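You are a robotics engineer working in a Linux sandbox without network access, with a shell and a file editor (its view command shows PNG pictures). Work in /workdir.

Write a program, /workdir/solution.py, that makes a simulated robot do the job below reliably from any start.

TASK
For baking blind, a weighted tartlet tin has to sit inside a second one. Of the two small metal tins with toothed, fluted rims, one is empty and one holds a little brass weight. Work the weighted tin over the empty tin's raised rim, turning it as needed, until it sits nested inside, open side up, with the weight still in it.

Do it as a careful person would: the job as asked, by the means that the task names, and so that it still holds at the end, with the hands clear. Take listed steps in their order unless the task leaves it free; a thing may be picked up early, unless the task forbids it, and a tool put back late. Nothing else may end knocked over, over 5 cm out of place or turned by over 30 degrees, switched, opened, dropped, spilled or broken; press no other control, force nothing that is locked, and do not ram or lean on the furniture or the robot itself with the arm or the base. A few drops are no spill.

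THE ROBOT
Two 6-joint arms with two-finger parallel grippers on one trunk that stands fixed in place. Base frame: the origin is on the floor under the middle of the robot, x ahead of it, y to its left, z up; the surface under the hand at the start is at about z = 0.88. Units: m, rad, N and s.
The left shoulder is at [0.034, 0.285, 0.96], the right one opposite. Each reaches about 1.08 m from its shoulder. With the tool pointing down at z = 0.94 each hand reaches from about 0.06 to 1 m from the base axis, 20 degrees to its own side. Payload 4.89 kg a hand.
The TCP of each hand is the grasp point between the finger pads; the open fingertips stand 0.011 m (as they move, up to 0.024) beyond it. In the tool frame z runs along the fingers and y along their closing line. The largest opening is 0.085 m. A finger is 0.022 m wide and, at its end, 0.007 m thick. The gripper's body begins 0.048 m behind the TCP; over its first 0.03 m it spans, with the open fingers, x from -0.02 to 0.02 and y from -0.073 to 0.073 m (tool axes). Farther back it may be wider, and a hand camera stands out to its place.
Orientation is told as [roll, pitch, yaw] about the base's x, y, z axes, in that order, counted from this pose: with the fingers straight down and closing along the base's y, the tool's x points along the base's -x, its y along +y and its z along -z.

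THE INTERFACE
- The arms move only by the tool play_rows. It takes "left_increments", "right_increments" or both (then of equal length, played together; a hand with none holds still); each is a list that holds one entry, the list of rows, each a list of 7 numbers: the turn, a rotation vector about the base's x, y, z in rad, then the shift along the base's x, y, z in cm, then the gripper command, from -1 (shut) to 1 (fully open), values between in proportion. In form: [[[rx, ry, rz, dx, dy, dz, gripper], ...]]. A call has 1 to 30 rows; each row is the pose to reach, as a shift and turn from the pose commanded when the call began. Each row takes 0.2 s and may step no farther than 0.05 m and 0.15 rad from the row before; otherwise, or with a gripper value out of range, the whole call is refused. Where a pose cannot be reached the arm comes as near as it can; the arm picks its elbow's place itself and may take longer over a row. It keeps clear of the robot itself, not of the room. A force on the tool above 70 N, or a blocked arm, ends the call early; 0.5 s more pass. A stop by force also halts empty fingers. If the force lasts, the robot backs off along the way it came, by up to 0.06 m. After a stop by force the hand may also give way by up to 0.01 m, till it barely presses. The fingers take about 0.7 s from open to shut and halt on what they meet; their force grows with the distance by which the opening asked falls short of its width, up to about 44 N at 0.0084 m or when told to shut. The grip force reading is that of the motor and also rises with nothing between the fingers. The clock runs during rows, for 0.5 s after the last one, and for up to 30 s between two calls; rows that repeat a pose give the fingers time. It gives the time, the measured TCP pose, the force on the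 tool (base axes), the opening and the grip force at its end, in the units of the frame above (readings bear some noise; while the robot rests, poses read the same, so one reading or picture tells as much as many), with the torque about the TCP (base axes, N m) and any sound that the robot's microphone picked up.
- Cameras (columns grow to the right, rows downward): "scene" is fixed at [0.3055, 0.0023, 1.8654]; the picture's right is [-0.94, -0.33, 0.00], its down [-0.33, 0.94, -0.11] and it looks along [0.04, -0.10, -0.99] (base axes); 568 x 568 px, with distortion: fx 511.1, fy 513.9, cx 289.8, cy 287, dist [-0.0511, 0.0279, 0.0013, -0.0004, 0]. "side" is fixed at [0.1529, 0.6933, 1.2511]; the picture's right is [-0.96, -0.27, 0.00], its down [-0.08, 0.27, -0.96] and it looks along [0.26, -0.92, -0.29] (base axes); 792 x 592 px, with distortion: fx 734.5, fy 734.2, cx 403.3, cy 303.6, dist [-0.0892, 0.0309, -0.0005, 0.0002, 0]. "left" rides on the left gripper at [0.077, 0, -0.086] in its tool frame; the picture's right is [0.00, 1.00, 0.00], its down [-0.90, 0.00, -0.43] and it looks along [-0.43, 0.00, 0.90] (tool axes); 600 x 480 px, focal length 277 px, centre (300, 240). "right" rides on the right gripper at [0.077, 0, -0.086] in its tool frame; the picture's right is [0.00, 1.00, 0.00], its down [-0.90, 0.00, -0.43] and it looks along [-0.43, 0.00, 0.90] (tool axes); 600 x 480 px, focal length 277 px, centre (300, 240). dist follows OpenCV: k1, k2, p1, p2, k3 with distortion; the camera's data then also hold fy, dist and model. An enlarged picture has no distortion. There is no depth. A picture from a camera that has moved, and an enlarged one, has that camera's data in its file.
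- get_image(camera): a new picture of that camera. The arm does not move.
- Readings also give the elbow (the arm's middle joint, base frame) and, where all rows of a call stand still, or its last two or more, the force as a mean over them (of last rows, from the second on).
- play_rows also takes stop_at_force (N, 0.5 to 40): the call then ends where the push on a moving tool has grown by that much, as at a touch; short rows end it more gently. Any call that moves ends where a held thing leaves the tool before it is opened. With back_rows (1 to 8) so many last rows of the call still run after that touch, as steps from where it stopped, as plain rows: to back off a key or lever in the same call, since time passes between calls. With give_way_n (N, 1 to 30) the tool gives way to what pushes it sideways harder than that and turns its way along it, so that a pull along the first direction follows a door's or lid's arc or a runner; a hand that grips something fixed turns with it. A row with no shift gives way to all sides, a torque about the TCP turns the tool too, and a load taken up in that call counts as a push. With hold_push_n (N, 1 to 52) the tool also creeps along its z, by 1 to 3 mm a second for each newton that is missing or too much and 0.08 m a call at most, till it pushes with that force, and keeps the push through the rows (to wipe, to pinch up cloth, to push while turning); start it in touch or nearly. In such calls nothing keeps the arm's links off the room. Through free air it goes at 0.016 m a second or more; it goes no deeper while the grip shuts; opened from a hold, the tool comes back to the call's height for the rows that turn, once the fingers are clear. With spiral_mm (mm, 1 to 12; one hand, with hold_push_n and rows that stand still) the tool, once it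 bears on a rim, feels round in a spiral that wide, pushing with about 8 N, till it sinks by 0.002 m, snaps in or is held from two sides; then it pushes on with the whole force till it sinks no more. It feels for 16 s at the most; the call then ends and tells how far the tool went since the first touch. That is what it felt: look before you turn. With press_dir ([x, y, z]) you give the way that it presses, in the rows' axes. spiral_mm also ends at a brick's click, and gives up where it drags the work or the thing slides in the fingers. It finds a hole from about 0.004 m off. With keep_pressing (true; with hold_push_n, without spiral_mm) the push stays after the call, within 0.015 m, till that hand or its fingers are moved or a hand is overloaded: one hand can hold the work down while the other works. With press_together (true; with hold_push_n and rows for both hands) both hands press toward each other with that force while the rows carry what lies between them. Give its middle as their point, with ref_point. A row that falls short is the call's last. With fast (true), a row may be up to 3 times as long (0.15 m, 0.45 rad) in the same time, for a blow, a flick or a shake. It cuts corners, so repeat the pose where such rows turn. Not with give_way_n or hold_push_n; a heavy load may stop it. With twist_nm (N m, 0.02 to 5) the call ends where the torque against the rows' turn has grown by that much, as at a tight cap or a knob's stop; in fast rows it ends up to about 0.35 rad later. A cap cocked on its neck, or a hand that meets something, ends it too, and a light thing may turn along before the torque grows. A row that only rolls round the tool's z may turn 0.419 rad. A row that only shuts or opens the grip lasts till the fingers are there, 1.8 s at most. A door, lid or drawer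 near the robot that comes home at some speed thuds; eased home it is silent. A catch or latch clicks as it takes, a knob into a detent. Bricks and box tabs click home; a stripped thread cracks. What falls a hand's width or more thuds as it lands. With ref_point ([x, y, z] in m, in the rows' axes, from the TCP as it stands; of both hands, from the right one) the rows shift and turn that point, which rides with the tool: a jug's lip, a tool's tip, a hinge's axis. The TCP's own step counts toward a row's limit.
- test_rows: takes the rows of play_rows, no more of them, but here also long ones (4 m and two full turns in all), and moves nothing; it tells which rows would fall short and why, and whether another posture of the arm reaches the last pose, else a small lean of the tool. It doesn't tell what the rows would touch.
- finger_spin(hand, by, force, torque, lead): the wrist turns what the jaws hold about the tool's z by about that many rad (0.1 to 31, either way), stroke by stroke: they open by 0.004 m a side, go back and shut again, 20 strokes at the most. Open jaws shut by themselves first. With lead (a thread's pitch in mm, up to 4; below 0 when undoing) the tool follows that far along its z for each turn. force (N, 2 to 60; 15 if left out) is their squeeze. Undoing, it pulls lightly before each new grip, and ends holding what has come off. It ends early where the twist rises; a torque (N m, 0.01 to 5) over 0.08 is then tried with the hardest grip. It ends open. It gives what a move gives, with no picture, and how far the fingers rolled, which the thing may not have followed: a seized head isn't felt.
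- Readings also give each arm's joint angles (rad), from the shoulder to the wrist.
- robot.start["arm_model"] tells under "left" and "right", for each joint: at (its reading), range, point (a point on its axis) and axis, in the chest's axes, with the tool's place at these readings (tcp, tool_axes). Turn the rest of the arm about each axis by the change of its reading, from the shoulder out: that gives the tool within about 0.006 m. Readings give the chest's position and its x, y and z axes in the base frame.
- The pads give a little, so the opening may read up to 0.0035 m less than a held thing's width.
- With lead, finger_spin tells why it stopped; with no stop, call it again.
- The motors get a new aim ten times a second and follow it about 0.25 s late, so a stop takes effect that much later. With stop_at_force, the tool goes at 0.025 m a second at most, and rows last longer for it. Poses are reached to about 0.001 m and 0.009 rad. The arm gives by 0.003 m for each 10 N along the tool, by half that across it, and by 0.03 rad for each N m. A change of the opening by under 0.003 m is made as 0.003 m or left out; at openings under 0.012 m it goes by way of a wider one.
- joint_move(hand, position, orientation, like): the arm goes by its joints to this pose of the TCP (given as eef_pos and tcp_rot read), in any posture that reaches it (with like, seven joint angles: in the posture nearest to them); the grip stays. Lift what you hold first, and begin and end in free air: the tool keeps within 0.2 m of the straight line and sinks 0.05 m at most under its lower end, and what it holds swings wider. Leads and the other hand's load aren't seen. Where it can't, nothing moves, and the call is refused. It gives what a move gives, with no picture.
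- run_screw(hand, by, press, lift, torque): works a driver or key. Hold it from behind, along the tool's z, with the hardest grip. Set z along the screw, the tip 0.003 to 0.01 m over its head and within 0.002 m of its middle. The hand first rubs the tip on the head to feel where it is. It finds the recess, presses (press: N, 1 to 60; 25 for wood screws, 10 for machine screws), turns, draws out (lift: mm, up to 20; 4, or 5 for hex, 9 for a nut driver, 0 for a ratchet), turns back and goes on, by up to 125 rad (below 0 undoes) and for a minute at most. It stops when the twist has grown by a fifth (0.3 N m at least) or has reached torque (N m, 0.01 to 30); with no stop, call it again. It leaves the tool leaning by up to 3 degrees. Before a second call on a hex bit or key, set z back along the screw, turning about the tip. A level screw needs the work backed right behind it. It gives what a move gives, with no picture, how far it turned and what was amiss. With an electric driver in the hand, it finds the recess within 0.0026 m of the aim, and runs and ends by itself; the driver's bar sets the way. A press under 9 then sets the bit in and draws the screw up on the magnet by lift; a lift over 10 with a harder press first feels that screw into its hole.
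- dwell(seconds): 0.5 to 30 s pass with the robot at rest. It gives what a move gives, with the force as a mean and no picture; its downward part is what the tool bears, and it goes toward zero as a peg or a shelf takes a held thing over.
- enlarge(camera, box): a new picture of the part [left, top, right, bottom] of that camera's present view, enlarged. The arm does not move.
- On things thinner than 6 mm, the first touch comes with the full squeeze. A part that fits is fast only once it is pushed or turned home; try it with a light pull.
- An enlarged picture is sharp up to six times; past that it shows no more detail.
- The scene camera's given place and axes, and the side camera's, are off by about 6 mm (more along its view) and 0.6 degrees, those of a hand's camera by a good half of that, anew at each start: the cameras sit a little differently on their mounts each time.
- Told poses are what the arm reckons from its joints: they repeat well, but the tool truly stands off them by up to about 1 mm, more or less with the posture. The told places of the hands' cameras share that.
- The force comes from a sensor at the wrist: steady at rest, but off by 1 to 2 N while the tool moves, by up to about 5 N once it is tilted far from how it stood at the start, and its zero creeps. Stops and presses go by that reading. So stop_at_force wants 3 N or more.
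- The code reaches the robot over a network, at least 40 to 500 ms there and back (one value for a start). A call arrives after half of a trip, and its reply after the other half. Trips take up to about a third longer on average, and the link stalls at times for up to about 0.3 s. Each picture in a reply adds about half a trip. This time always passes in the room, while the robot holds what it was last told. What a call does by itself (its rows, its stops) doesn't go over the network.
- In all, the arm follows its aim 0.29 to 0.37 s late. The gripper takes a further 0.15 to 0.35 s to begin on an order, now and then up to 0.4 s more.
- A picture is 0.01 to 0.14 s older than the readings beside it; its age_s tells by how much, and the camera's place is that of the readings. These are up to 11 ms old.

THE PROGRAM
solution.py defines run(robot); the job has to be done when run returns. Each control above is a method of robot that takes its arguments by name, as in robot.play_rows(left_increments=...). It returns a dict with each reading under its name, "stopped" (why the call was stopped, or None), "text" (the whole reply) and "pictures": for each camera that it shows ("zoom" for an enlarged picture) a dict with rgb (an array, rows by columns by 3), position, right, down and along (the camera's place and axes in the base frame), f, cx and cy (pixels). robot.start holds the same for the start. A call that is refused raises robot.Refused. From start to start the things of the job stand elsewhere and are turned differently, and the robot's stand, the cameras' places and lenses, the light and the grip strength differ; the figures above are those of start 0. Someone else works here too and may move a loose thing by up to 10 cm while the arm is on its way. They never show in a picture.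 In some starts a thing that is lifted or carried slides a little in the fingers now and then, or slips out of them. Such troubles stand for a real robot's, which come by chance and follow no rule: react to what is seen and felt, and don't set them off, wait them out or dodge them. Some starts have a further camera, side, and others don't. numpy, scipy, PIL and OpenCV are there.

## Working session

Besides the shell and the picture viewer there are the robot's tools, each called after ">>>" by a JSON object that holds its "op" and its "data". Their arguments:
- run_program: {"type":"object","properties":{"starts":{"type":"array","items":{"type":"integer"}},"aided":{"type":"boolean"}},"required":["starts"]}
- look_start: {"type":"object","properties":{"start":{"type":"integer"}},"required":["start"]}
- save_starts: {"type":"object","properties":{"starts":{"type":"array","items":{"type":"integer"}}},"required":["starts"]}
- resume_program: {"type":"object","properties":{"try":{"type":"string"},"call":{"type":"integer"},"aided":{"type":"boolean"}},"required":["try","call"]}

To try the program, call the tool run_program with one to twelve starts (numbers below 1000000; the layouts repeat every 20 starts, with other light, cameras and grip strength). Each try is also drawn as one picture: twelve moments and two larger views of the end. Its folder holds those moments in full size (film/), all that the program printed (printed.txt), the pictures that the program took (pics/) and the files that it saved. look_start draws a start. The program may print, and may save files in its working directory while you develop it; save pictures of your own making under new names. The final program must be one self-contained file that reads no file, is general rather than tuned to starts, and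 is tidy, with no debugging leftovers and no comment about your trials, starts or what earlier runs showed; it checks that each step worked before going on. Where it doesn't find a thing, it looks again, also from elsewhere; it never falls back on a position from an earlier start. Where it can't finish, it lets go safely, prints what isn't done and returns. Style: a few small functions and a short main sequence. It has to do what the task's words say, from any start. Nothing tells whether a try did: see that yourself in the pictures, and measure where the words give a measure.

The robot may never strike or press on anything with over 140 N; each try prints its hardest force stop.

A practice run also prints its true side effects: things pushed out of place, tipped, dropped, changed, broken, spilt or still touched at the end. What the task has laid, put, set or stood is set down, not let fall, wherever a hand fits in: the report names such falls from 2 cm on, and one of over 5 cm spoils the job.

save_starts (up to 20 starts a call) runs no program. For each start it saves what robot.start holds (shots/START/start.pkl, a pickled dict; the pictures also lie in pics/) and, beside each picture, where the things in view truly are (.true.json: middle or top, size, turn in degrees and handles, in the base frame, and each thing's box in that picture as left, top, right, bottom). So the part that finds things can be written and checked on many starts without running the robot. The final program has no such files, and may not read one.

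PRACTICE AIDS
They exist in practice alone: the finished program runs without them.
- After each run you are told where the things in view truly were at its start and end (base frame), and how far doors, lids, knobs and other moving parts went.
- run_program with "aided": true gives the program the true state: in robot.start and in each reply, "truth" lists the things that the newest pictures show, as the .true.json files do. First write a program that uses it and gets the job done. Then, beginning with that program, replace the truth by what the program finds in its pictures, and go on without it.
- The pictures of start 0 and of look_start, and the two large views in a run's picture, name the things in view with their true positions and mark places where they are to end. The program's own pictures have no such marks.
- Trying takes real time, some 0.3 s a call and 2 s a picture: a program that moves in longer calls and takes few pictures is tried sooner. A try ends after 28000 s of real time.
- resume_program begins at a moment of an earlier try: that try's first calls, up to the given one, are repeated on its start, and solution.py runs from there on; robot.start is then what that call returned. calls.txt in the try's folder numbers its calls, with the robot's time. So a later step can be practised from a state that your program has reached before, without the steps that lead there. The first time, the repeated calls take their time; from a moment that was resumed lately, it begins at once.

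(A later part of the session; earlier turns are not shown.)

```bash
cd /workdir; cat runs/009_start25/log.txt | grep -v -E "get_image|enlarge" | cut -c1-120; grep -E "calib|touch|seat|final|hand " runs/009_start21/log.txt
```

```text
1 l t2.3 [0.4497, 0.4198, 1.1686] r[-0. -0.  0.] Fz-0.3 g0.0853/0.0  
      TRUE (400,100,889 y120 t0) (397,-142,889 y-175 t0) (400,100,893 y90 t0)
2 r t4.7 [0.4501, -0.4199, 1.1692] r[0. 0. 0.] Fz-1.0 g0.0853/0.1  
   fit [ 0.3859 -0.1337  0.9029] ph5.0 t[-0.4  0.6] sh1.00 s0.97 g0.44 b0.000 covFalse
   fit [0.3886 0.1059 0.9019] ph0.2 t[ 0.6 -0.2] sh1.00 s0.97 g0.40 b0.039 covFalse
   fit [ 0.3861 -0.1339  0.9024] ph4.9 t[-0.6  0.6] sh1.00 s0.97 g0.43 b0.000 covFalse
9 test_rows 
   hand right lean 0 heading 58
10 r t14.2 [0.3879, 0.1059, 0.9866] r[-0.  0. 88.] Fz-0.5 g0.0853/0.0  
   fit [0.402  0.1001 0.8998] ph29.9 t[-0.7  0.6] sh1.00 s0.97 g0.51 b0.058 covFalse
13 r t18.5 [0.4023, 0.0999, 0.9888] r[-0.  0. 28.] Fz0.6 g0.0853/0.1  
   fit [0.4017 0.0985 0.8986] ph29.8 t[0.2 0.4] sh1.00 s0.96 g0.42 b0.041 covFalse
16 r t22.2 [0.402, 0.099, 0.988] r[-0.  0. 58.] Fz0.1 g0.0853/0.1  
   fit [0.4022 0.0991 0.9002] ph29.8 t[-0.7  0.5] sh1.00 s0.97 g0.52 b0.052 covFalse
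   calib [ 0.4005  0.0995 -0.0006  0.0015 -0.0015] misfit 0.0012
19 r t25.2 [0.4002, 0.0993, 0.9428] r[ 0.  1. 60.] Fz0.4 g0.0853/0.0  
   fit [0.4002 0.0992 0.8974] ph29.9 t[-0.5  0.6] sh1.00 s0.97 g0.56 b0.058 covFalse
22 r t32.8 [0.4011, 0.0997, 0.8912] r[ 0.  1. 60.] Fz0.5 g0.0853/0.2 ['stop_at_force'] stopped in row 26 (right hand): t
   touch -0.0153
23 r t34.2 [0.3998, 0.0987, 0.9446] r[ 0.  1. 60.] Fz-0.2 g0.0853/0.1  
24 r t35.4 [0.4, 0.0993, 0.9446] r[ 0.  1. 60.] Fz-0.2 g0.0853/0.1  
   fit [0.4005 0.0994 0.9004] ph29.8 t[-0.5  0.5] sh1.00 s0.97 g0.55 b0.057 covFalse
27 r t38.5 [0.401, 0.0993, 0.9214] r[ 0.  1. 60.] Fz0.8 g0.0853/0.0  
28 r t41.0 [0.4008, 0.0995, 0.9094] r[ 0.  1. 60.] Fz-0.5 g0.0853/0.0 ['stop_at_force'] 
29 r t43.8 [0.4008, 0.0995, 0.9097] r[ 0.  1. 60.] Fz0.2 g0.0573/19.4  
      TRUE (401,99,889 y120 t0) (397,-142,889 y-175 t0) (401,99,893 y90 t0)
30 r t45.4 [0.4007, 0.0994, 0.9323] r[ 0.  1. 60.] Fz-0.7 g0.0573/19.1  
      TRUE (401,99,912 y120 t0) (397,-142,889 y-175 t0) (401,99,916 y90 t0)
      TRUE (401,99,912 y120 t0) (397,-142,889 y-175 t0) (401,100,916 y90 t0)
   fit [0.4016 0.0989 0.9223] ph29.8 t[-0.3 -0.2] sh1.00 s0.80 g0.40 b0.055 covFalse
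33 r t50.6 [0.385, -0.1338, 0.9344] r[ 1.  1. 65.] Fz-0.7 g0.0573/19.2  
      TRUE (385,-134,914 y125 t0) (397,-142,889 y-175 t0) (385,-134,918 y95 t0)
      TRUE (385,-133,914 y125 t0) (397,-142,889 y-175 t0) (385,-133,918 y95 t0)
   fit [ 0.3858 -0.1323  0.9226] ph5.1 t[-0.1  0.1] sh1.00 s0.79 g0.24 b0.059 covFalse
   fit [ 0.3973 -0.1423  0.8993] ph5.2 t[0. 0.] sh0.51 s0.91 g0.43 b0.000 covTrue
38 r t55.8 [0.3969, -0.1434, 0.9368] r[ 0.  1. 65.] Fz-0.5 g0.0573/18.9  
      TRUE (397,-143,916 y125 t0) (397,-142,889 y-175 t0) (396,-143,920 y95 t0)
      TRUE (397,-143,916 y125 t0) (397,-142,889 y-175 t0) (397,-143,920 y95 t0)
   fit [ 0.3982 -0.1416  0.9249] ph4.9 t[ 0.1 -0.5] sh1.00 s0.77 g0.19 b0.058 covFalse
   fit [ 0.3977 -0.1425  0.8997] ph5.0 t[0. 0.] sh0.42 s0.97 g0.54 b0.000 covTrue
43 r t61.0 [0.3968, -0.1448, 0.9276] r[ 1.  1. 65.] Fz0.2 g0.0573/19.3  
      TRUE (397,-145,907 y125 t0) (397,-142,889 y-175 t0) (396,-145,911 y95 t0)
44 r t64.0 [0.3962, -0.1446, 0.9204] r[ 1.  1. 65.] Fz0.4 g0.0567/19.6 ['stop_at_force'] stopped in row 10 (right hand):
      TRUE (396,-144,900 y125 t0) (396,-144,889 y-176 t0) (396,-144,904 y95 t0)
45 r t68.1 [0.3967, -0.1446, 0.9204] r[ 1.  1. 65.] Fz5.8 g0.0573/19.4 ['hold_push_n'] 
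      TRUE (396,-144,900 y125 t1) (397,-144,889 y-176 t0) (396,-144,904 y95 t1)
   seat yaw 65.0 8.79
46 r t70.1 [0.3955, -0.1435, 0.926] r[ 1.  1. 35.] Fz-0.8 g0.0567/19.2  
      TRUE (395,-143,905 y95 t1) (396,-144,889 y178 t0) (395,-143,909 y65 t1)
47 r t72.7 [0.3954, -0.1436, 0.9205] r[ 1.  1. 35.] Fz0.0 g0.0567/18.7 ['stop_at_force'] stopped in row 8 (right hand): 
      TRUE (395,-143,900 y95 t1) (395,-143,889 y178 t0) (395,-143,904 y65 t1)
48 r t77.0 [0.3956, -0.1432, 0.9204] r[ 1.  1. 35.] Fz5.7 g0.0567/19.8 ['hold_push_n'] 
      TRUE (396,-143,900 y95 t0) (396,-143,889 y177 t0) (395,-143,904 y65 t0)
   seat yaw 35.0 8.78
49 r t79.3 [0.3956, -0.1431, 0.9204] r[ 1.  1. 35.] Fz-0.5 g0.0769/0.0  
50 r t80.9 [0.3952, -0.1432, 0.9537] r[ 1.  1. 35.] Fz-0.6 g0.0769/0.1  
   fit [ 0.3963 -0.1435  0.9106] ph5.1 t[0.2 1.1] sh1.00 s0.94 g0.30 b0.058 covFalse
   final [-1.3 -0.9 -0.1] tilt 1.1
53 r t84.3 [0.3951, -0.1432, 1.0001] r[ 1.  1. 35.] Fz-0.9 g0.0769/0.1  
54 r t87.3 [0.4497, -0.4199, 1.1694] r[0. 0. 0.] Fz-0.3 g0.0853/0.1  
PRINT Done: the weighted tin sits nested in the empty one.
   hand right lean 25 heading 24
   calib [ 0.8837  0.0357 -0.0024  0.0017  0.0034] misfit 0.0006
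   touch -0.0148
   hand right lean 25 heading 24
```

```bash
cd /workdir && cat main.py && cat devtail.py && cat build.sh
```

```text
"""Nest the tartlet tin that holds the brass weight in the empty one."""

from dataclasses import dataclass

import cv2
import numpy as np
from scipy.ndimage import map_coordinates
from scipy.optimize import minimize
from scipy.spatial.transform import Rotation

UP = np.array([0.0, 0.0, 1.0])
TABLE = 0.88               # rough height of the worktop; the hand feels the exact one

TIN_HEIGHT = 0.018
RIM_RADIUS = 0.0325        # the teeth stand out from this by TOOTH
TOOTH = 0.0013
PITCH = np.radians(30)     # from tooth to tooth
NEST_RISE = 0.011          # a nested tin's rim lies this far over the outer tin's

OPEN = 0.085               # jaw openings
CLEAR = 0.076
SQUEEZE = 0.049
FLAT_GAP = (0.053, 0.061)  # the jaws lie flat on the rim at every second tooth

TIP_REACH = 0.0176         # fingertips beyond the TCP while they hold a tin
TIP_CORNER = 0.010         # half the width of a fingertip
GRIP_DEPTH = 0.0085        # fingertips under the rim: they must stay over the outer tin

CARRY = 0.026              # heights of the hold over a rim
NEAR = 0.035
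HIGH = 0.09

ATTEMPTS = 6


class Trouble(Exception):
    """A step did not work."""


# ---------------------------------------------------------------- seeing

@dataclass
class Tin:
    centre: np.ndarray     # middle of the rim
    phase: float           # direction of one tooth
    tilt: np.ndarray       # rotation vector from level
    weighted: bool = False

    def axes(self, yaw):
        return Rotation.from_rotvec(self.tilt) * level(yaw)

    def teeth_near(self, heading):
        """The directions of the two teeth next to a heading, the nearer first."""
        off = (self.phase - heading) % PITCH
        return [heading + turn for turn in sorted((off, off - PITCH), key=abs)]

    def outline(self, grow=0.0):
        angle = (np.arange(384) + 0.5) * PITCH / 32
        radius = RIM_RADIUS + grow + TOOTH * (np.abs(4 * (angle / PITCH % 1) - 2) - 1)
        flat = np.column_stack([radius * np.cos(angle), radius * np.sin(angle), 0 * angle])
        return self.centre + self.axes(self.phase).apply(flat)


def level(yaw):
    return Rotation.from_rotvec(yaw * UP)


def apart(a, b):
    return np.linalg.norm((a - b)[:2])


def project(pic, points):
    rel = points - pic["position"]
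    depth = np.maximum(rel @ pic["along"], 1e-3)
    x, y = rel @ pic["right"] / depth, rel @ pic["down"] / depth
    k1, k2, p1, p2, k3 = pic.get("dist", np.zeros(5))
    r2 = np.minimum(x * x + y * y, 1.0)
    gain = 1 + r2 * (k1 + r2 * (k2 + r2 * k3))
    u = x * gain + 2 * p1 * x * y + p2 * (r2 + 2 * x * x)
    v = y * gain + 2 * p2 * x * y + p1 * (r2 + 2 * y * y)
    return np.stack([pic["cx"] + pic["f"] * u, pic["cy"] + pic.get("fy", pic["f"]) * v], -1)


class TopView:
    """A picture redrawn on the level plane through centre: columns along x, rows along y."""

    def __init__(self, pic, centre, half, cell, cover=None):
        self.eye, self.centre, self.cell, self.n = pic["position"], centre, cell, int(half / cell)
        x, y = np.meshgrid(*[np.arange(-self.n, self.n + 1) * cell] * 2)
        self.points = centre + np.dstack([x, y, 0 * x])
        pixels = project(pic, self.points).astype(np.float32)
        self.seen = ((pixels > 1) & (pixels < np.array(pic["rgb"].shape[1::-1]) - 2)).all(-1)
        if cover:
            self.seen &= ~self.inside(cover.outline(0.0015))
        rgb = cv2.GaussianBlur(pic["rgb"].astype(np.float32), (0, 0), 0.6)
        logs = np.log(10 + cv2.remap(rgb, pixels, None, cv2.INTER_LINEAR, borderMode=cv2.BORDER_REPLICATE))
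        self.warmth = logs[..., 0] - logs[..., 2]      # low on tin, high on wood and brass
        self.edges = self.edge_field([logs.mean(-1), 1.5 * self.warmth])

    def edge_field(self, layers):
        """Edges as vectors of length 0 to 1 at twice their angle, so that either contrast counts."""
        slopes = [np.gradient(cv2.GaussianBlur(layer, (0, 0), 0.9)) for layer in layers]
        squares = np.array([(gx + 1j * gy) ** 2 for gy, gx in slopes])
        field = squares.sum(0) / (np.abs(squares).sum(0) + 0.025 ** 2) * self.seen
        return np.dstack([field.real, field.imag]).astype(np.float32)

    def cells(self, points):
        rays = points - self.eye
        hits = self.eye + rays * (self.centre[2] - self.eye[2]) / rays[:, 2:]
        return (hits - self.centre)[:, :2] / self.cell + self.n

    def inside(self, outline):
        blank = np.zeros(self.seen.shape, np.uint8)
        return cv2.fillPoly(blank, np.int32([self.cells(outline).round()]), 1) > 0

    def sample(self, layer, points):
        return map_coordinates(layer, self.cells(points).T[::-1], order=1)

    def normals(self, outline):
        step = np.gradient(self.cells(outline), axis=0)
        double = 2 * np.arctan2(step[:, 0], -step[:, 1])
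        return np.column_stack([np.cos(double), np.sin(double)])

    def agreement(self, tin):
        """For each point of a tin's rim, how well an edge runs along it (up to 1)."""
        outline = tin.outline()
        normals = self.normals(outline)
        return sum(self.sample(self.edges[..., k], outline) * normals[:, k] for k in (0, 1))


def grey_rings(pic, count=5):
    """The places that look most like a grey ring of a tin's size on warmer ground."""
    view = TopView(pic, np.array([0.6, 0, TABLE + TIN_HEIGHT]), 0.7, 0.002)
    x, y = np.meshgrid(*[np.arange(-21, 22) * view.cell] * 2)
    radius, sector = np.hypot(x, y), np.arctan2(y, x) // (np.pi / 4) % 8
    contrast = []
    for k in range(8):
        wall, ground = [(sector == k) & (abs(radius - r) < 0.004) for r in (0.026, 0.038)]
        contrast.append(cv2.filter2D(view.warmth, -1, ground / ground.sum() - wall / wall.sum()))
    score = np.sort(np.minimum(contrast, 0.6), 0)[1:6].mean(0) * view.seen
    peaks = (score == cv2.dilate(score, np.ones((25, 25)))) & (score > 0.05)
    return view.points[peaks][np.argsort(-score[peaks])[:count]]


def match_rim(view, tilt):
    """Slide the toothed outline over a view, at several heights and turns; give the best match."""
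    edges = cv2.GaussianBlur(view.edges, (0, 0), 1.2)[::2, ::2].copy()
    steps = round(1 / (view.eye[2] - view.centre[2]))
    matches = []
    for nearer in np.arange(-steps, steps + 1) * 0.015:
        for phase in np.arange(8) * PITCH / 8:
            outline = Tin(view.centre + nearer * (view.eye - view.centre), phase, tilt).outline()
            spots = np.round((view.cells(outline) - view.n) / 2).astype(int)
            m = np.abs(spots).max()
            stamp = np.zeros((2 * m + 1, 2 * m + 1, 2), np.float32)
            np.add.at(stamp, (spots[:, 1] + m, spots[:, 0] + m), view.normals(outline))
            _, score, _, (col, row) = cv2.minMaxLoc(cv2.matchTemplate(edges, stamp, cv2.TM_CCORR))
            spot = view.points[2 * (row + m), 2 * (col + m)]
            matches.append((score, Tin(spot + nearer * (view.eye - spot), phase, tilt)))
    return max(matches, key=lambda match: match[0])[1]


def refine_rim(view, tin, freedoms):
    """Fit the first so many of x, y, turn, distance and the two tilts."""
    def varied(q):
        q = np.pad(q, (0, 6 - len(q)))
        centre = tin.centre + 0.0005 * np.r_[q[:2], 0] + 0.012 * q[3] * (view.eye - tin.centre)
        return Tin(centre, tin.phase + 0.03 * q[2], tin.tilt + 0.03 * np.r_[q[4:], 0])

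    options = {"initial_simplex": np.eye(freedoms + 1, freedoms), "xatol": 0.02, "fatol": 1e-4}
    return varied(minimize(lambda q: -view.agreement(varied(q)).mean(), np.zeros(freedoms),
                           method="Nelder-Mead", options=options).x)


def fit_tin(pic, spot, cover):
    """The tin at a spot of a close picture, or None. It may lie partly under another tin, cover."""
    view = TopView(pic, spot, 0.062, 0.0003, cover)
    tin = refine_rim(view, match_rim(view, np.zeros(3)), 4 if cover else 6)
    shown = view.sample(view.seen.astype(float), tin.outline()) > 0.5
    bowl = view.warmth[view.inside(tin.outline(-0.002)) & view.seen]
    if shown.mean() < (0.2 if cover else 0.7) or not bowl.size:
        return None
    greyer = view.sample(view.warmth, tin.outline(0.0015)) - view.sample(view.warmth, tin.outline(-0.001))
    tin.weighted = not cover and np.mean(bowl > np.median(bowl) + 0.45) > 0.015
    DBG(f"fit {tin.centre.round(4)} ph{np.degrees(tin.phase) % 30:.1f} t{np.degrees(tin.tilt[:2]).round(1)} sh{shown.mean():.2f} s{view.agreement(tin)[shown].mean():.2f} g{np.median(greyer[shown]):.2f} b{np.mean(bowl > np.median(bowl) + 0.45):.3f} cov{bool(cover)}")
    return tin if view.agreement(tin)[shown].mean() > 0.6 and np.median(greyer[shown]) > 0.1 else None


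class Camera:
    def __init__(self, robot, name):
        self.robot, self.name = robot, name

    def shift(self):
        """How far the camera truly stands from its told place."""
        return np.zeros(3)

    def picture(self, box=None):
        if box is None:
            pic = self.robot.get_image(camera=self.name)["pictures"][self.name]
        else:
            pic = self.robot.enlarge(camera=self.name, box=box)["pictures"]["zoom"]
        return {**pic, "position": pic["position"] + self.shift()}

    def examine(self, pic, spot, cover):
        """The tin that an enlarged picture shows at a spot, or None."""
        pixels = project(pic, Tin(spot, 0, np.zeros(3)).outline(0.024))
        box = np.clip([pixels.min(0), pixels.max(0)], 0, pic["rgb"].shape[1::-1]).astype(int)
        if min(box[1] - box[0]) < 16:
            return None
        return fit_tin(self.picture(box.ravel().tolist()), spot, cover)

    def find(self, weighted, spot=None, cover=None):
        """The weighted or the empty tin, or None. Looks at the spot first, then everywhere in view."""
        pic = self.picture()

        def spots():
            if spot is not None:
                yield spot
            yield from grey_rings(pic)

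        tins = (self.examine(pic, each, cover) for each in spots())
        return next((tin for tin in tins if tin and tin.weighted == weighted), None)


# ---------------------------------------------------------------- moving

class Hand(Camera):
    """An arm with its camera. Poses are those of the hold: the middle of a rim in the jaws."""

    def __init__(self, robot, name):
        super().__init__(robot, name)
        self.reading = robot.start
        self.base = np.add(robot.start["chest position"], robot.start["arm_model"][name]["point"][0])
        self.opening = OPEN
        self.mount_error = np.zeros(3)
        self.calibrated = False
        self.heading = 0.0
        self.picked_at = None
        self.lean(0.0)

    @property
    def tcp(self):
        return np.array(self.reading[f"{self.name}_eef_pos"])

    @property
    def tool(self):
        return Rotation.from_euler("xyz", self.reading[f"{self.name}_tcp_rot"])

    @property
    def axes(self):
        return self.tool * self.tool_in_hold.inv()

    @property
    def centre(self):
        return self.tcp - self.axes.apply(self.tcp_in_hold)

    @property
    def holding(self):
        return self.opening == SQUEEZE and self.reading[f"{self.name}_finger_gap"] > FLAT_GAP[0]

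    def shift(self):
        return self.tool.apply(self.mount_error)

    def lean(self, angle):
        """Plan the hold with the fingers pointing outward by an angle, which lengthens the reach."""
        corner = TIP_CORNER * np.sin(angle)
        self.tool_in_hold = Rotation.from_euler("y", -angle)
        self.tcp_in_hold = np.array([-corner, 0, TIP_REACH * np.cos(angle) + corner - GRIP_DEPTH])

    def adopt(self, tin):
        """Take the hold to be where the held tin is seen."""
        axes = tin.axes(tin.teeth_near(self.axes.as_euler("xyz")[2])[0])
        self.tool_in_hold = axes.inv() * self.tool
        self.tcp_in_hold = axes.inv().apply(self.tcp - tin.centre)

    def way_to(self, centre, axes):
        turn = axes * self.tool_in_hold * self.tool.inv()
        return np.r_[turn.as_rotvec(), centre + axes.apply(self.tcp_in_hold) - self.tcp]

    def rows(self, ways):
        jaws = 2 * self.opening / OPEN - 1
        return {f"{self.name}_increments": [[np.r_[way[:3], 100 * way[3:], jaws].tolist() for way in ways]]}

    def reaches(self, poses):
        reply = self.robot.test_rows(**self.rows([self.way_to(*pose) for pose in poses]))
        return "fall short" not in reply["text"]

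    def play(self, ways, **options):
        self.reading = self.robot.play_rows(**self.rows(ways), **options)
        return self.reading["stopped"]

    def move(self, centre, axes=None, step=0.035):
        axes = self.axes if axes is None else axes
        way = self.way_to(centre, axes)
        count = min(30, 1 + int(max(np.linalg.norm(way[:3]) / 0.12, np.linalg.norm(way[3:]) / step)))
        stopped = self.play(np.outer(np.arange(1, count + 1) / count, way))
        if stopped or np.linalg.norm(self.centre - centre) > 0.005:
            raise Trouble(stopped or f"the {self.name} hand fell short")

    def lower(self, height, step=0.0015):
        """Go gently down to a height; tell whether something was touched on the way."""
        way = np.r_[np.zeros(5), height - self.centre[2]]
        count = min(30, 1 + int(abs(way[5]) / step))
        return bool(self.play(np.outer(np.arange(1, count + 1) / count, way), stop_at_force=3))

    def jaws(self, opening):
        self.opening = opening
        self.play([np.zeros(6)])
        return self.reading[f"{self.name}_finger_gap"]

    def park(self):
        """Go up and out to this arm's side, clear of the other arm and of the scene camera's view."""
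        self.lean(0.0)
        self.move(np.array([0.45, self.base[1], TABLE + 0.28]), level(0.0))


# ---------------------------------------------------------------- the job

def name(weighted):
    return "the weighted tin" if weighted else "the empty tin"


def search(scene, hands, weighted):
    """Find a tin with the scene camera, or else by looking over the worktop with the hands."""
    tin = scene.find(weighted)
    for hand in hands:
        for x in (0.35, 0.55, 0.75):
            if tin is None:
                hand.move(np.array([x, 0.3 * hand.base[1], TABLE + 0.25]))
                tin = hand.find(weighted)
                hand.park()
    if tin is None:
        raise Trouble(f"{name(weighted)} is not to be seen")
    return tin


def choose_hand(hands, tins):
    """The hand that reaches both tins, set to the least lean that this takes."""
    def farthest(hand):
        return max((tin.centre - hand.base for tin in tins), key=np.linalg.norm)

    for hand in sorted(hands, key=lambda hand: (not hand.calibrated, np.linalg.norm(farthest(hand)))):
        hand.heading = np.arctan2(farthest(hand)[1], farthest(hand)[0])
        poses = [(tin.centre + height * UP, level(hand.heading + turn))
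                 for tin in tins for turn in (-1.2 * PITCH, 1.2 * PITCH) for height in (HIGH + 0.02, -0.02)]
        for angle in np.radians([0, 15, 25, 35, 45]):
            hand.lean(angle)
            if hand.reaches(poses):
                DBG(f"hand {hand.name} lean {np.degrees(angle):.0f} heading {np.degrees(hand.heading):.0f}")
                return hand
    raise Trouble("neither hand reaches both tins")


def see_weighted(hand, spot):
    tin = hand.find(True, spot)
    if tin is None:
        raise Trouble("the hand's camera does not show the tin with the weight in it")
    return tin


def approach(hand, tin, tooth=0):
    """Bring the open jaws just over the weighted tin, square to a tooth, following it if it is moved."""
    for _ in range(4):
        axes = tin.axes(tin.teeth_near(hand.heading)[tooth])
        if apart(hand.centre, tin.centre) > 0.015:
            hand.move(np.r_[hand.centre[:2], tin.centre[2] + HIGH])
            hand.move(tin.centre + HIGH * UP, axes)
        hand.move(tin.centre + NEAR * UP, axes)
        before, tin = tin, see_weighted(hand, tin.centre)
        if apart(before.centre, tin.centre) < 0.002:
            return tin
    raise Trouble("the weighted tin does not stay in one place")


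def calibrate(hand, tin):
    """Learn how the camera sits on the hand: turn about the standing tin, then feel the worktop beside it."""
    hand.mount_error = np.zeros(3)
    equations, sights = [], []
    for turn in (PITCH, -PITCH, 0):
        hand.move(tin.centre + (HIGH - 0.01) * UP, level(hand.heading + turn))
        tin = see_weighted(hand, tin.centre)
        equations.append(np.hstack([np.eye(3, 2), -hand.tool.as_matrix()]))
        sights.append(tin.centre - (TABLE + TIN_HEIGHT) * UP)
    solution, misfit = np.linalg.lstsq(np.vstack(equations), np.hstack(sights), rcond=None)[:2]
    DBG(f"calib {solution.round(4)} misfit {np.sqrt(misfit.sum()):.4f}")
    if misfit.sum() > 0.003 ** 2:
        raise Trouble("the weighted tin moved between two looks")
    hand.mount_error = solution[2:]
    tin.centre += hand.shift()
    tin = approach(hand, tin)
    if not hand.lower(tin.centre[2] - 0.03, 0.002):
        raise Trouble("the fingers did not meet the worktop")
    DBG(f"touch {hand.centre[2] - tin.centre[2]:.4f}")
    rim = hand.centre[2] + TIN_HEIGHT - GRIP_DEPTH + 0.0087 * hand.tool.apply(UP)[2]
    if abs(rim - tin.centre[2]) > 0.01:
        raise Trouble("the fingers met something beside the weighted tin")
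    hand.mount_error += hand.tool.inv().apply((rim - tin.centre[2]) * UP)
    hand.calibrated = True
    tin.centre[2] = rim
    hand.move(tin.centre + NEAR * UP)
    return tin


def pick(hand, tin):
    """Take the weighted tin across its rim where the jaws lie flat, and lift it just over rim height."""
    tin = approach(hand, tin)
    for yaw in tin.teeth_near(hand.heading):
        hand.move(tin.centre + 0.012 * UP, tin.axes(yaw))
        if hand.lower(tin.centre[2]):
            raise Trouble("the fingers met something beside the weighted tin")
        if FLAT_GAP[0] < hand.jaws(SQUEEZE) < FLAT_GAP[1]:
            hand.picked_at = np.r_[tin.centre[:2], TABLE + TIN_HEIGHT]
            hand.move(hand.picked_at + CARRY * UP, step=0.008)
            return
        hand.jaws(OPEN)
    raise Trouble("the jaws found no firm hold on the rim")


def see_held(hand):
    tin = see_weighted(hand, hand.centre) if hand.holding else None
    if tin is None or np.linalg.norm(tin.centre - hand.centre) > 0.015:
        raise Trouble("the weighted tin has left the jaws")
    hand.adopt(tin)
    return tin


def hover(hand, scene, empty):
    """Carry the held tin until it is seen right over the empty one, tooth over tooth."""
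    see_held(hand)
    for _ in range(5):
        hand.move(empty.centre + CARRY * UP, level(empty.teeth_near(hand.heading)[0]), step=0.02)
        before = empty
        empty = hand.find(False, empty.centre, cover=see_held(hand))
        if empty and apart(before.centre, empty.centre) < 0.003:
            return empty
        if empty is None:
            hand.move(hand.picked_at + CARRY * UP, step=0.02)
            empty = hand.find(False, cover=see_held(hand)) or scene.find(False)
        if empty is None:
            raise Trouble("the empty tin is not to be seen")
    raise Trouble("the empty tin does not stay in one place")


def seat(hand, empty, yaw):
    """Lower the held tin into the empty one, rub it home under a light push, and give the height reached."""
    hand.move(empty.centre + (NEST_RISE + 0.005) * UP, level(yaw), step=0.005)
    if not hand.lower(empty.centre[2] + 0.005, 0.001) or not hand.holding:
        raise Trouble("the weighted tin did not come to rest in the empty one")
    beats, fade = np.arange(1, 17), np.r_[np.linspace(1, 0, 14), 0, 0]
    rub = np.column_stack([0 * beats, 0 * beats, 0.04 * np.sin(0.7 * beats),
                           0.0012 * np.sin(beats), 0.0012 * np.cos(beats), 0 * beats])
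    hand.play(rub * fade[:, None], hold_push_n=5)
    DBG(f"seat yaw {np.degrees(yaw):.1f} {1000 * (hand.centre[2] - empty.centre[2]):.2f}")
    return hand.centre[2]


def nest(hand, empty):
    """Seat the held tin at two neighbouring teeth and leave it where it sinks deeper."""
    first, second = empty.teeth_near(hand.heading)
    if seat(hand, empty, first) < seat(hand, empty, second):
        seat(hand, empty, first)
    hand.jaws(CLEAR)


def check_nested(hand, empty):
    goal = empty.centre + NEST_RISE * UP
    hand.move(hand.centre + NEAR * UP, step=0.012)
    tin = see_weighted(hand, goal)
    DBG(f"final {(1000 * (tin.centre - goal)).round(1)} tilt {np.degrees(np.linalg.norm(tin.tilt)):.1f}")
    if np.linalg.norm(tin.centre - goal) > 0.004 or np.linalg.norm(tin.tilt) > np.radians(4):
        raise Trouble("the weighted tin does not sit squarely in the empty one")


def withdraw(hand):
    """Set down a tin that is still held, open the jaws and take the hand away."""
    if hand.holding and hand.picked_at is not None:
        hand.move(np.r_[hand.centre[:2], hand.picked_at[2] + CARRY], step=0.008)
        hand.move(hand.picked_at + CARRY * UP, step=0.02)
        hand.lower(hand.picked_at[2] - 0.005)
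    if hand.holding:
        hand.jaws(CLEAR)
    hand.picked_at = None
    if hand.centre[2] < TABLE + HIGH:
        hand.move(np.r_[hand.centre[:2], TABLE + TIN_HEIGHT + HIGH], step=0.02)
    hand.opening = OPEN
    hand.park()


def attempt(scene, hands):
    weighted, empty = search(scene, hands, True), search(scene, hands, False)
    for tin in (weighted, empty):
        tin.centre[2] = TABLE + TIN_HEIGHT
    hand = choose_hand(hands, [weighted, empty])
    try:
        if hand.calibrated:
            hand.move(weighted.centre + HIGH * UP, level(hand.heading))
            weighted = see_weighted(hand, weighted.centre)
        else:
            weighted = calibrate(hand, weighted)
        pick(hand, weighted)
        empty = hover(hand, scene, empty)
        nest(hand, empty)
        check_nested(hand, empty)
    finally:
        withdraw(hand)


def run(robot):
    scene, hands = Camera(robot, "scene"), [Hand(robot, "left"), Hand(robot, "right")]
    for hand in hands:
        hand.park()
    for _ in range(ATTEMPTS):
        try:
            attempt(scene, hands)
            print("Done: the weighted tin sits nested in the empty one.")
            return
        except (Trouble, robot.Refused) as trouble:
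            print(f"Trouble: {trouble}")
    print("Not done: the weighted tin is not nested in the empty one.")


_run = run
_LOG = []
def DBG(s): _LOG.append('   ' + s)
class _Proxy:
    def __init__(s, r): s.r = r; s.start = r.start; s.Refused = r.Refused; s.n = 0; s.last = None
    def __getattr__(s, k):
        f = getattr(s.r, k)
        def g(**kw):
            o = f(**kw); s.n += 1
            line = f"{s.n} {k} {kw.get('camera','')}"
            if k == 'play_rows':
                h = 'left' if 'left_increments' in kw else 'right'
                line = f"{s.n} {h[0]} t{o['time_s']} {o[h+'_eef_pos']} r{np.degrees(o[h+'_tcp_rot']).round(0)} Fz{o[h+'_force'][2]} g{o[h+'_finger_gap']}/{o[h+'_grip_force']} {[a for a in kw if 'incr' not in a] or ''} {(o['stopped'] or '')[:110]}"
                ex = [l for l in o['text'].split('\n') if not l.startswith(('left', 'right', 'chest', 'time', 'stopped'))]
                if ex: line += f' EXTRA {ex}'
            if 'truth' in o:
                T = o['truth']; T = T['things'] if isinstance(T, dict) else T
                t = ' '.join(f"({t['centre'][0]*1000:.0f},{t['centre'][1]*1000:.0f},{t['centre'][2]*1000:.0f} y{t['yaw']:.0f} t{t['tilt']})" for t in T if 'tartlet' in t['name'] or 'twenty' in t['name'])
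                if t != s.last: line += '\n      TRUE ' + t
                s.last = t
            _LOG.append(line)
            return o
        return g
def run(robot):
    global print
    import builtins
    def print(s): _LOG.append('PRINT ' + s); builtins.print(s)
    try: _run(_Proxy(robot))
    finally: open('log.txt', 'w').write('\n'.join(_LOG) + '\n')
#!/bin/bash
# dev: with logger; final: without
if [ "$1" = final ]; then grep -v '^ *DBG(' main.py > solution.py; else cat main.py devtail.py $2 > solution.py; fi
python3 -m py_compile solution.py
```

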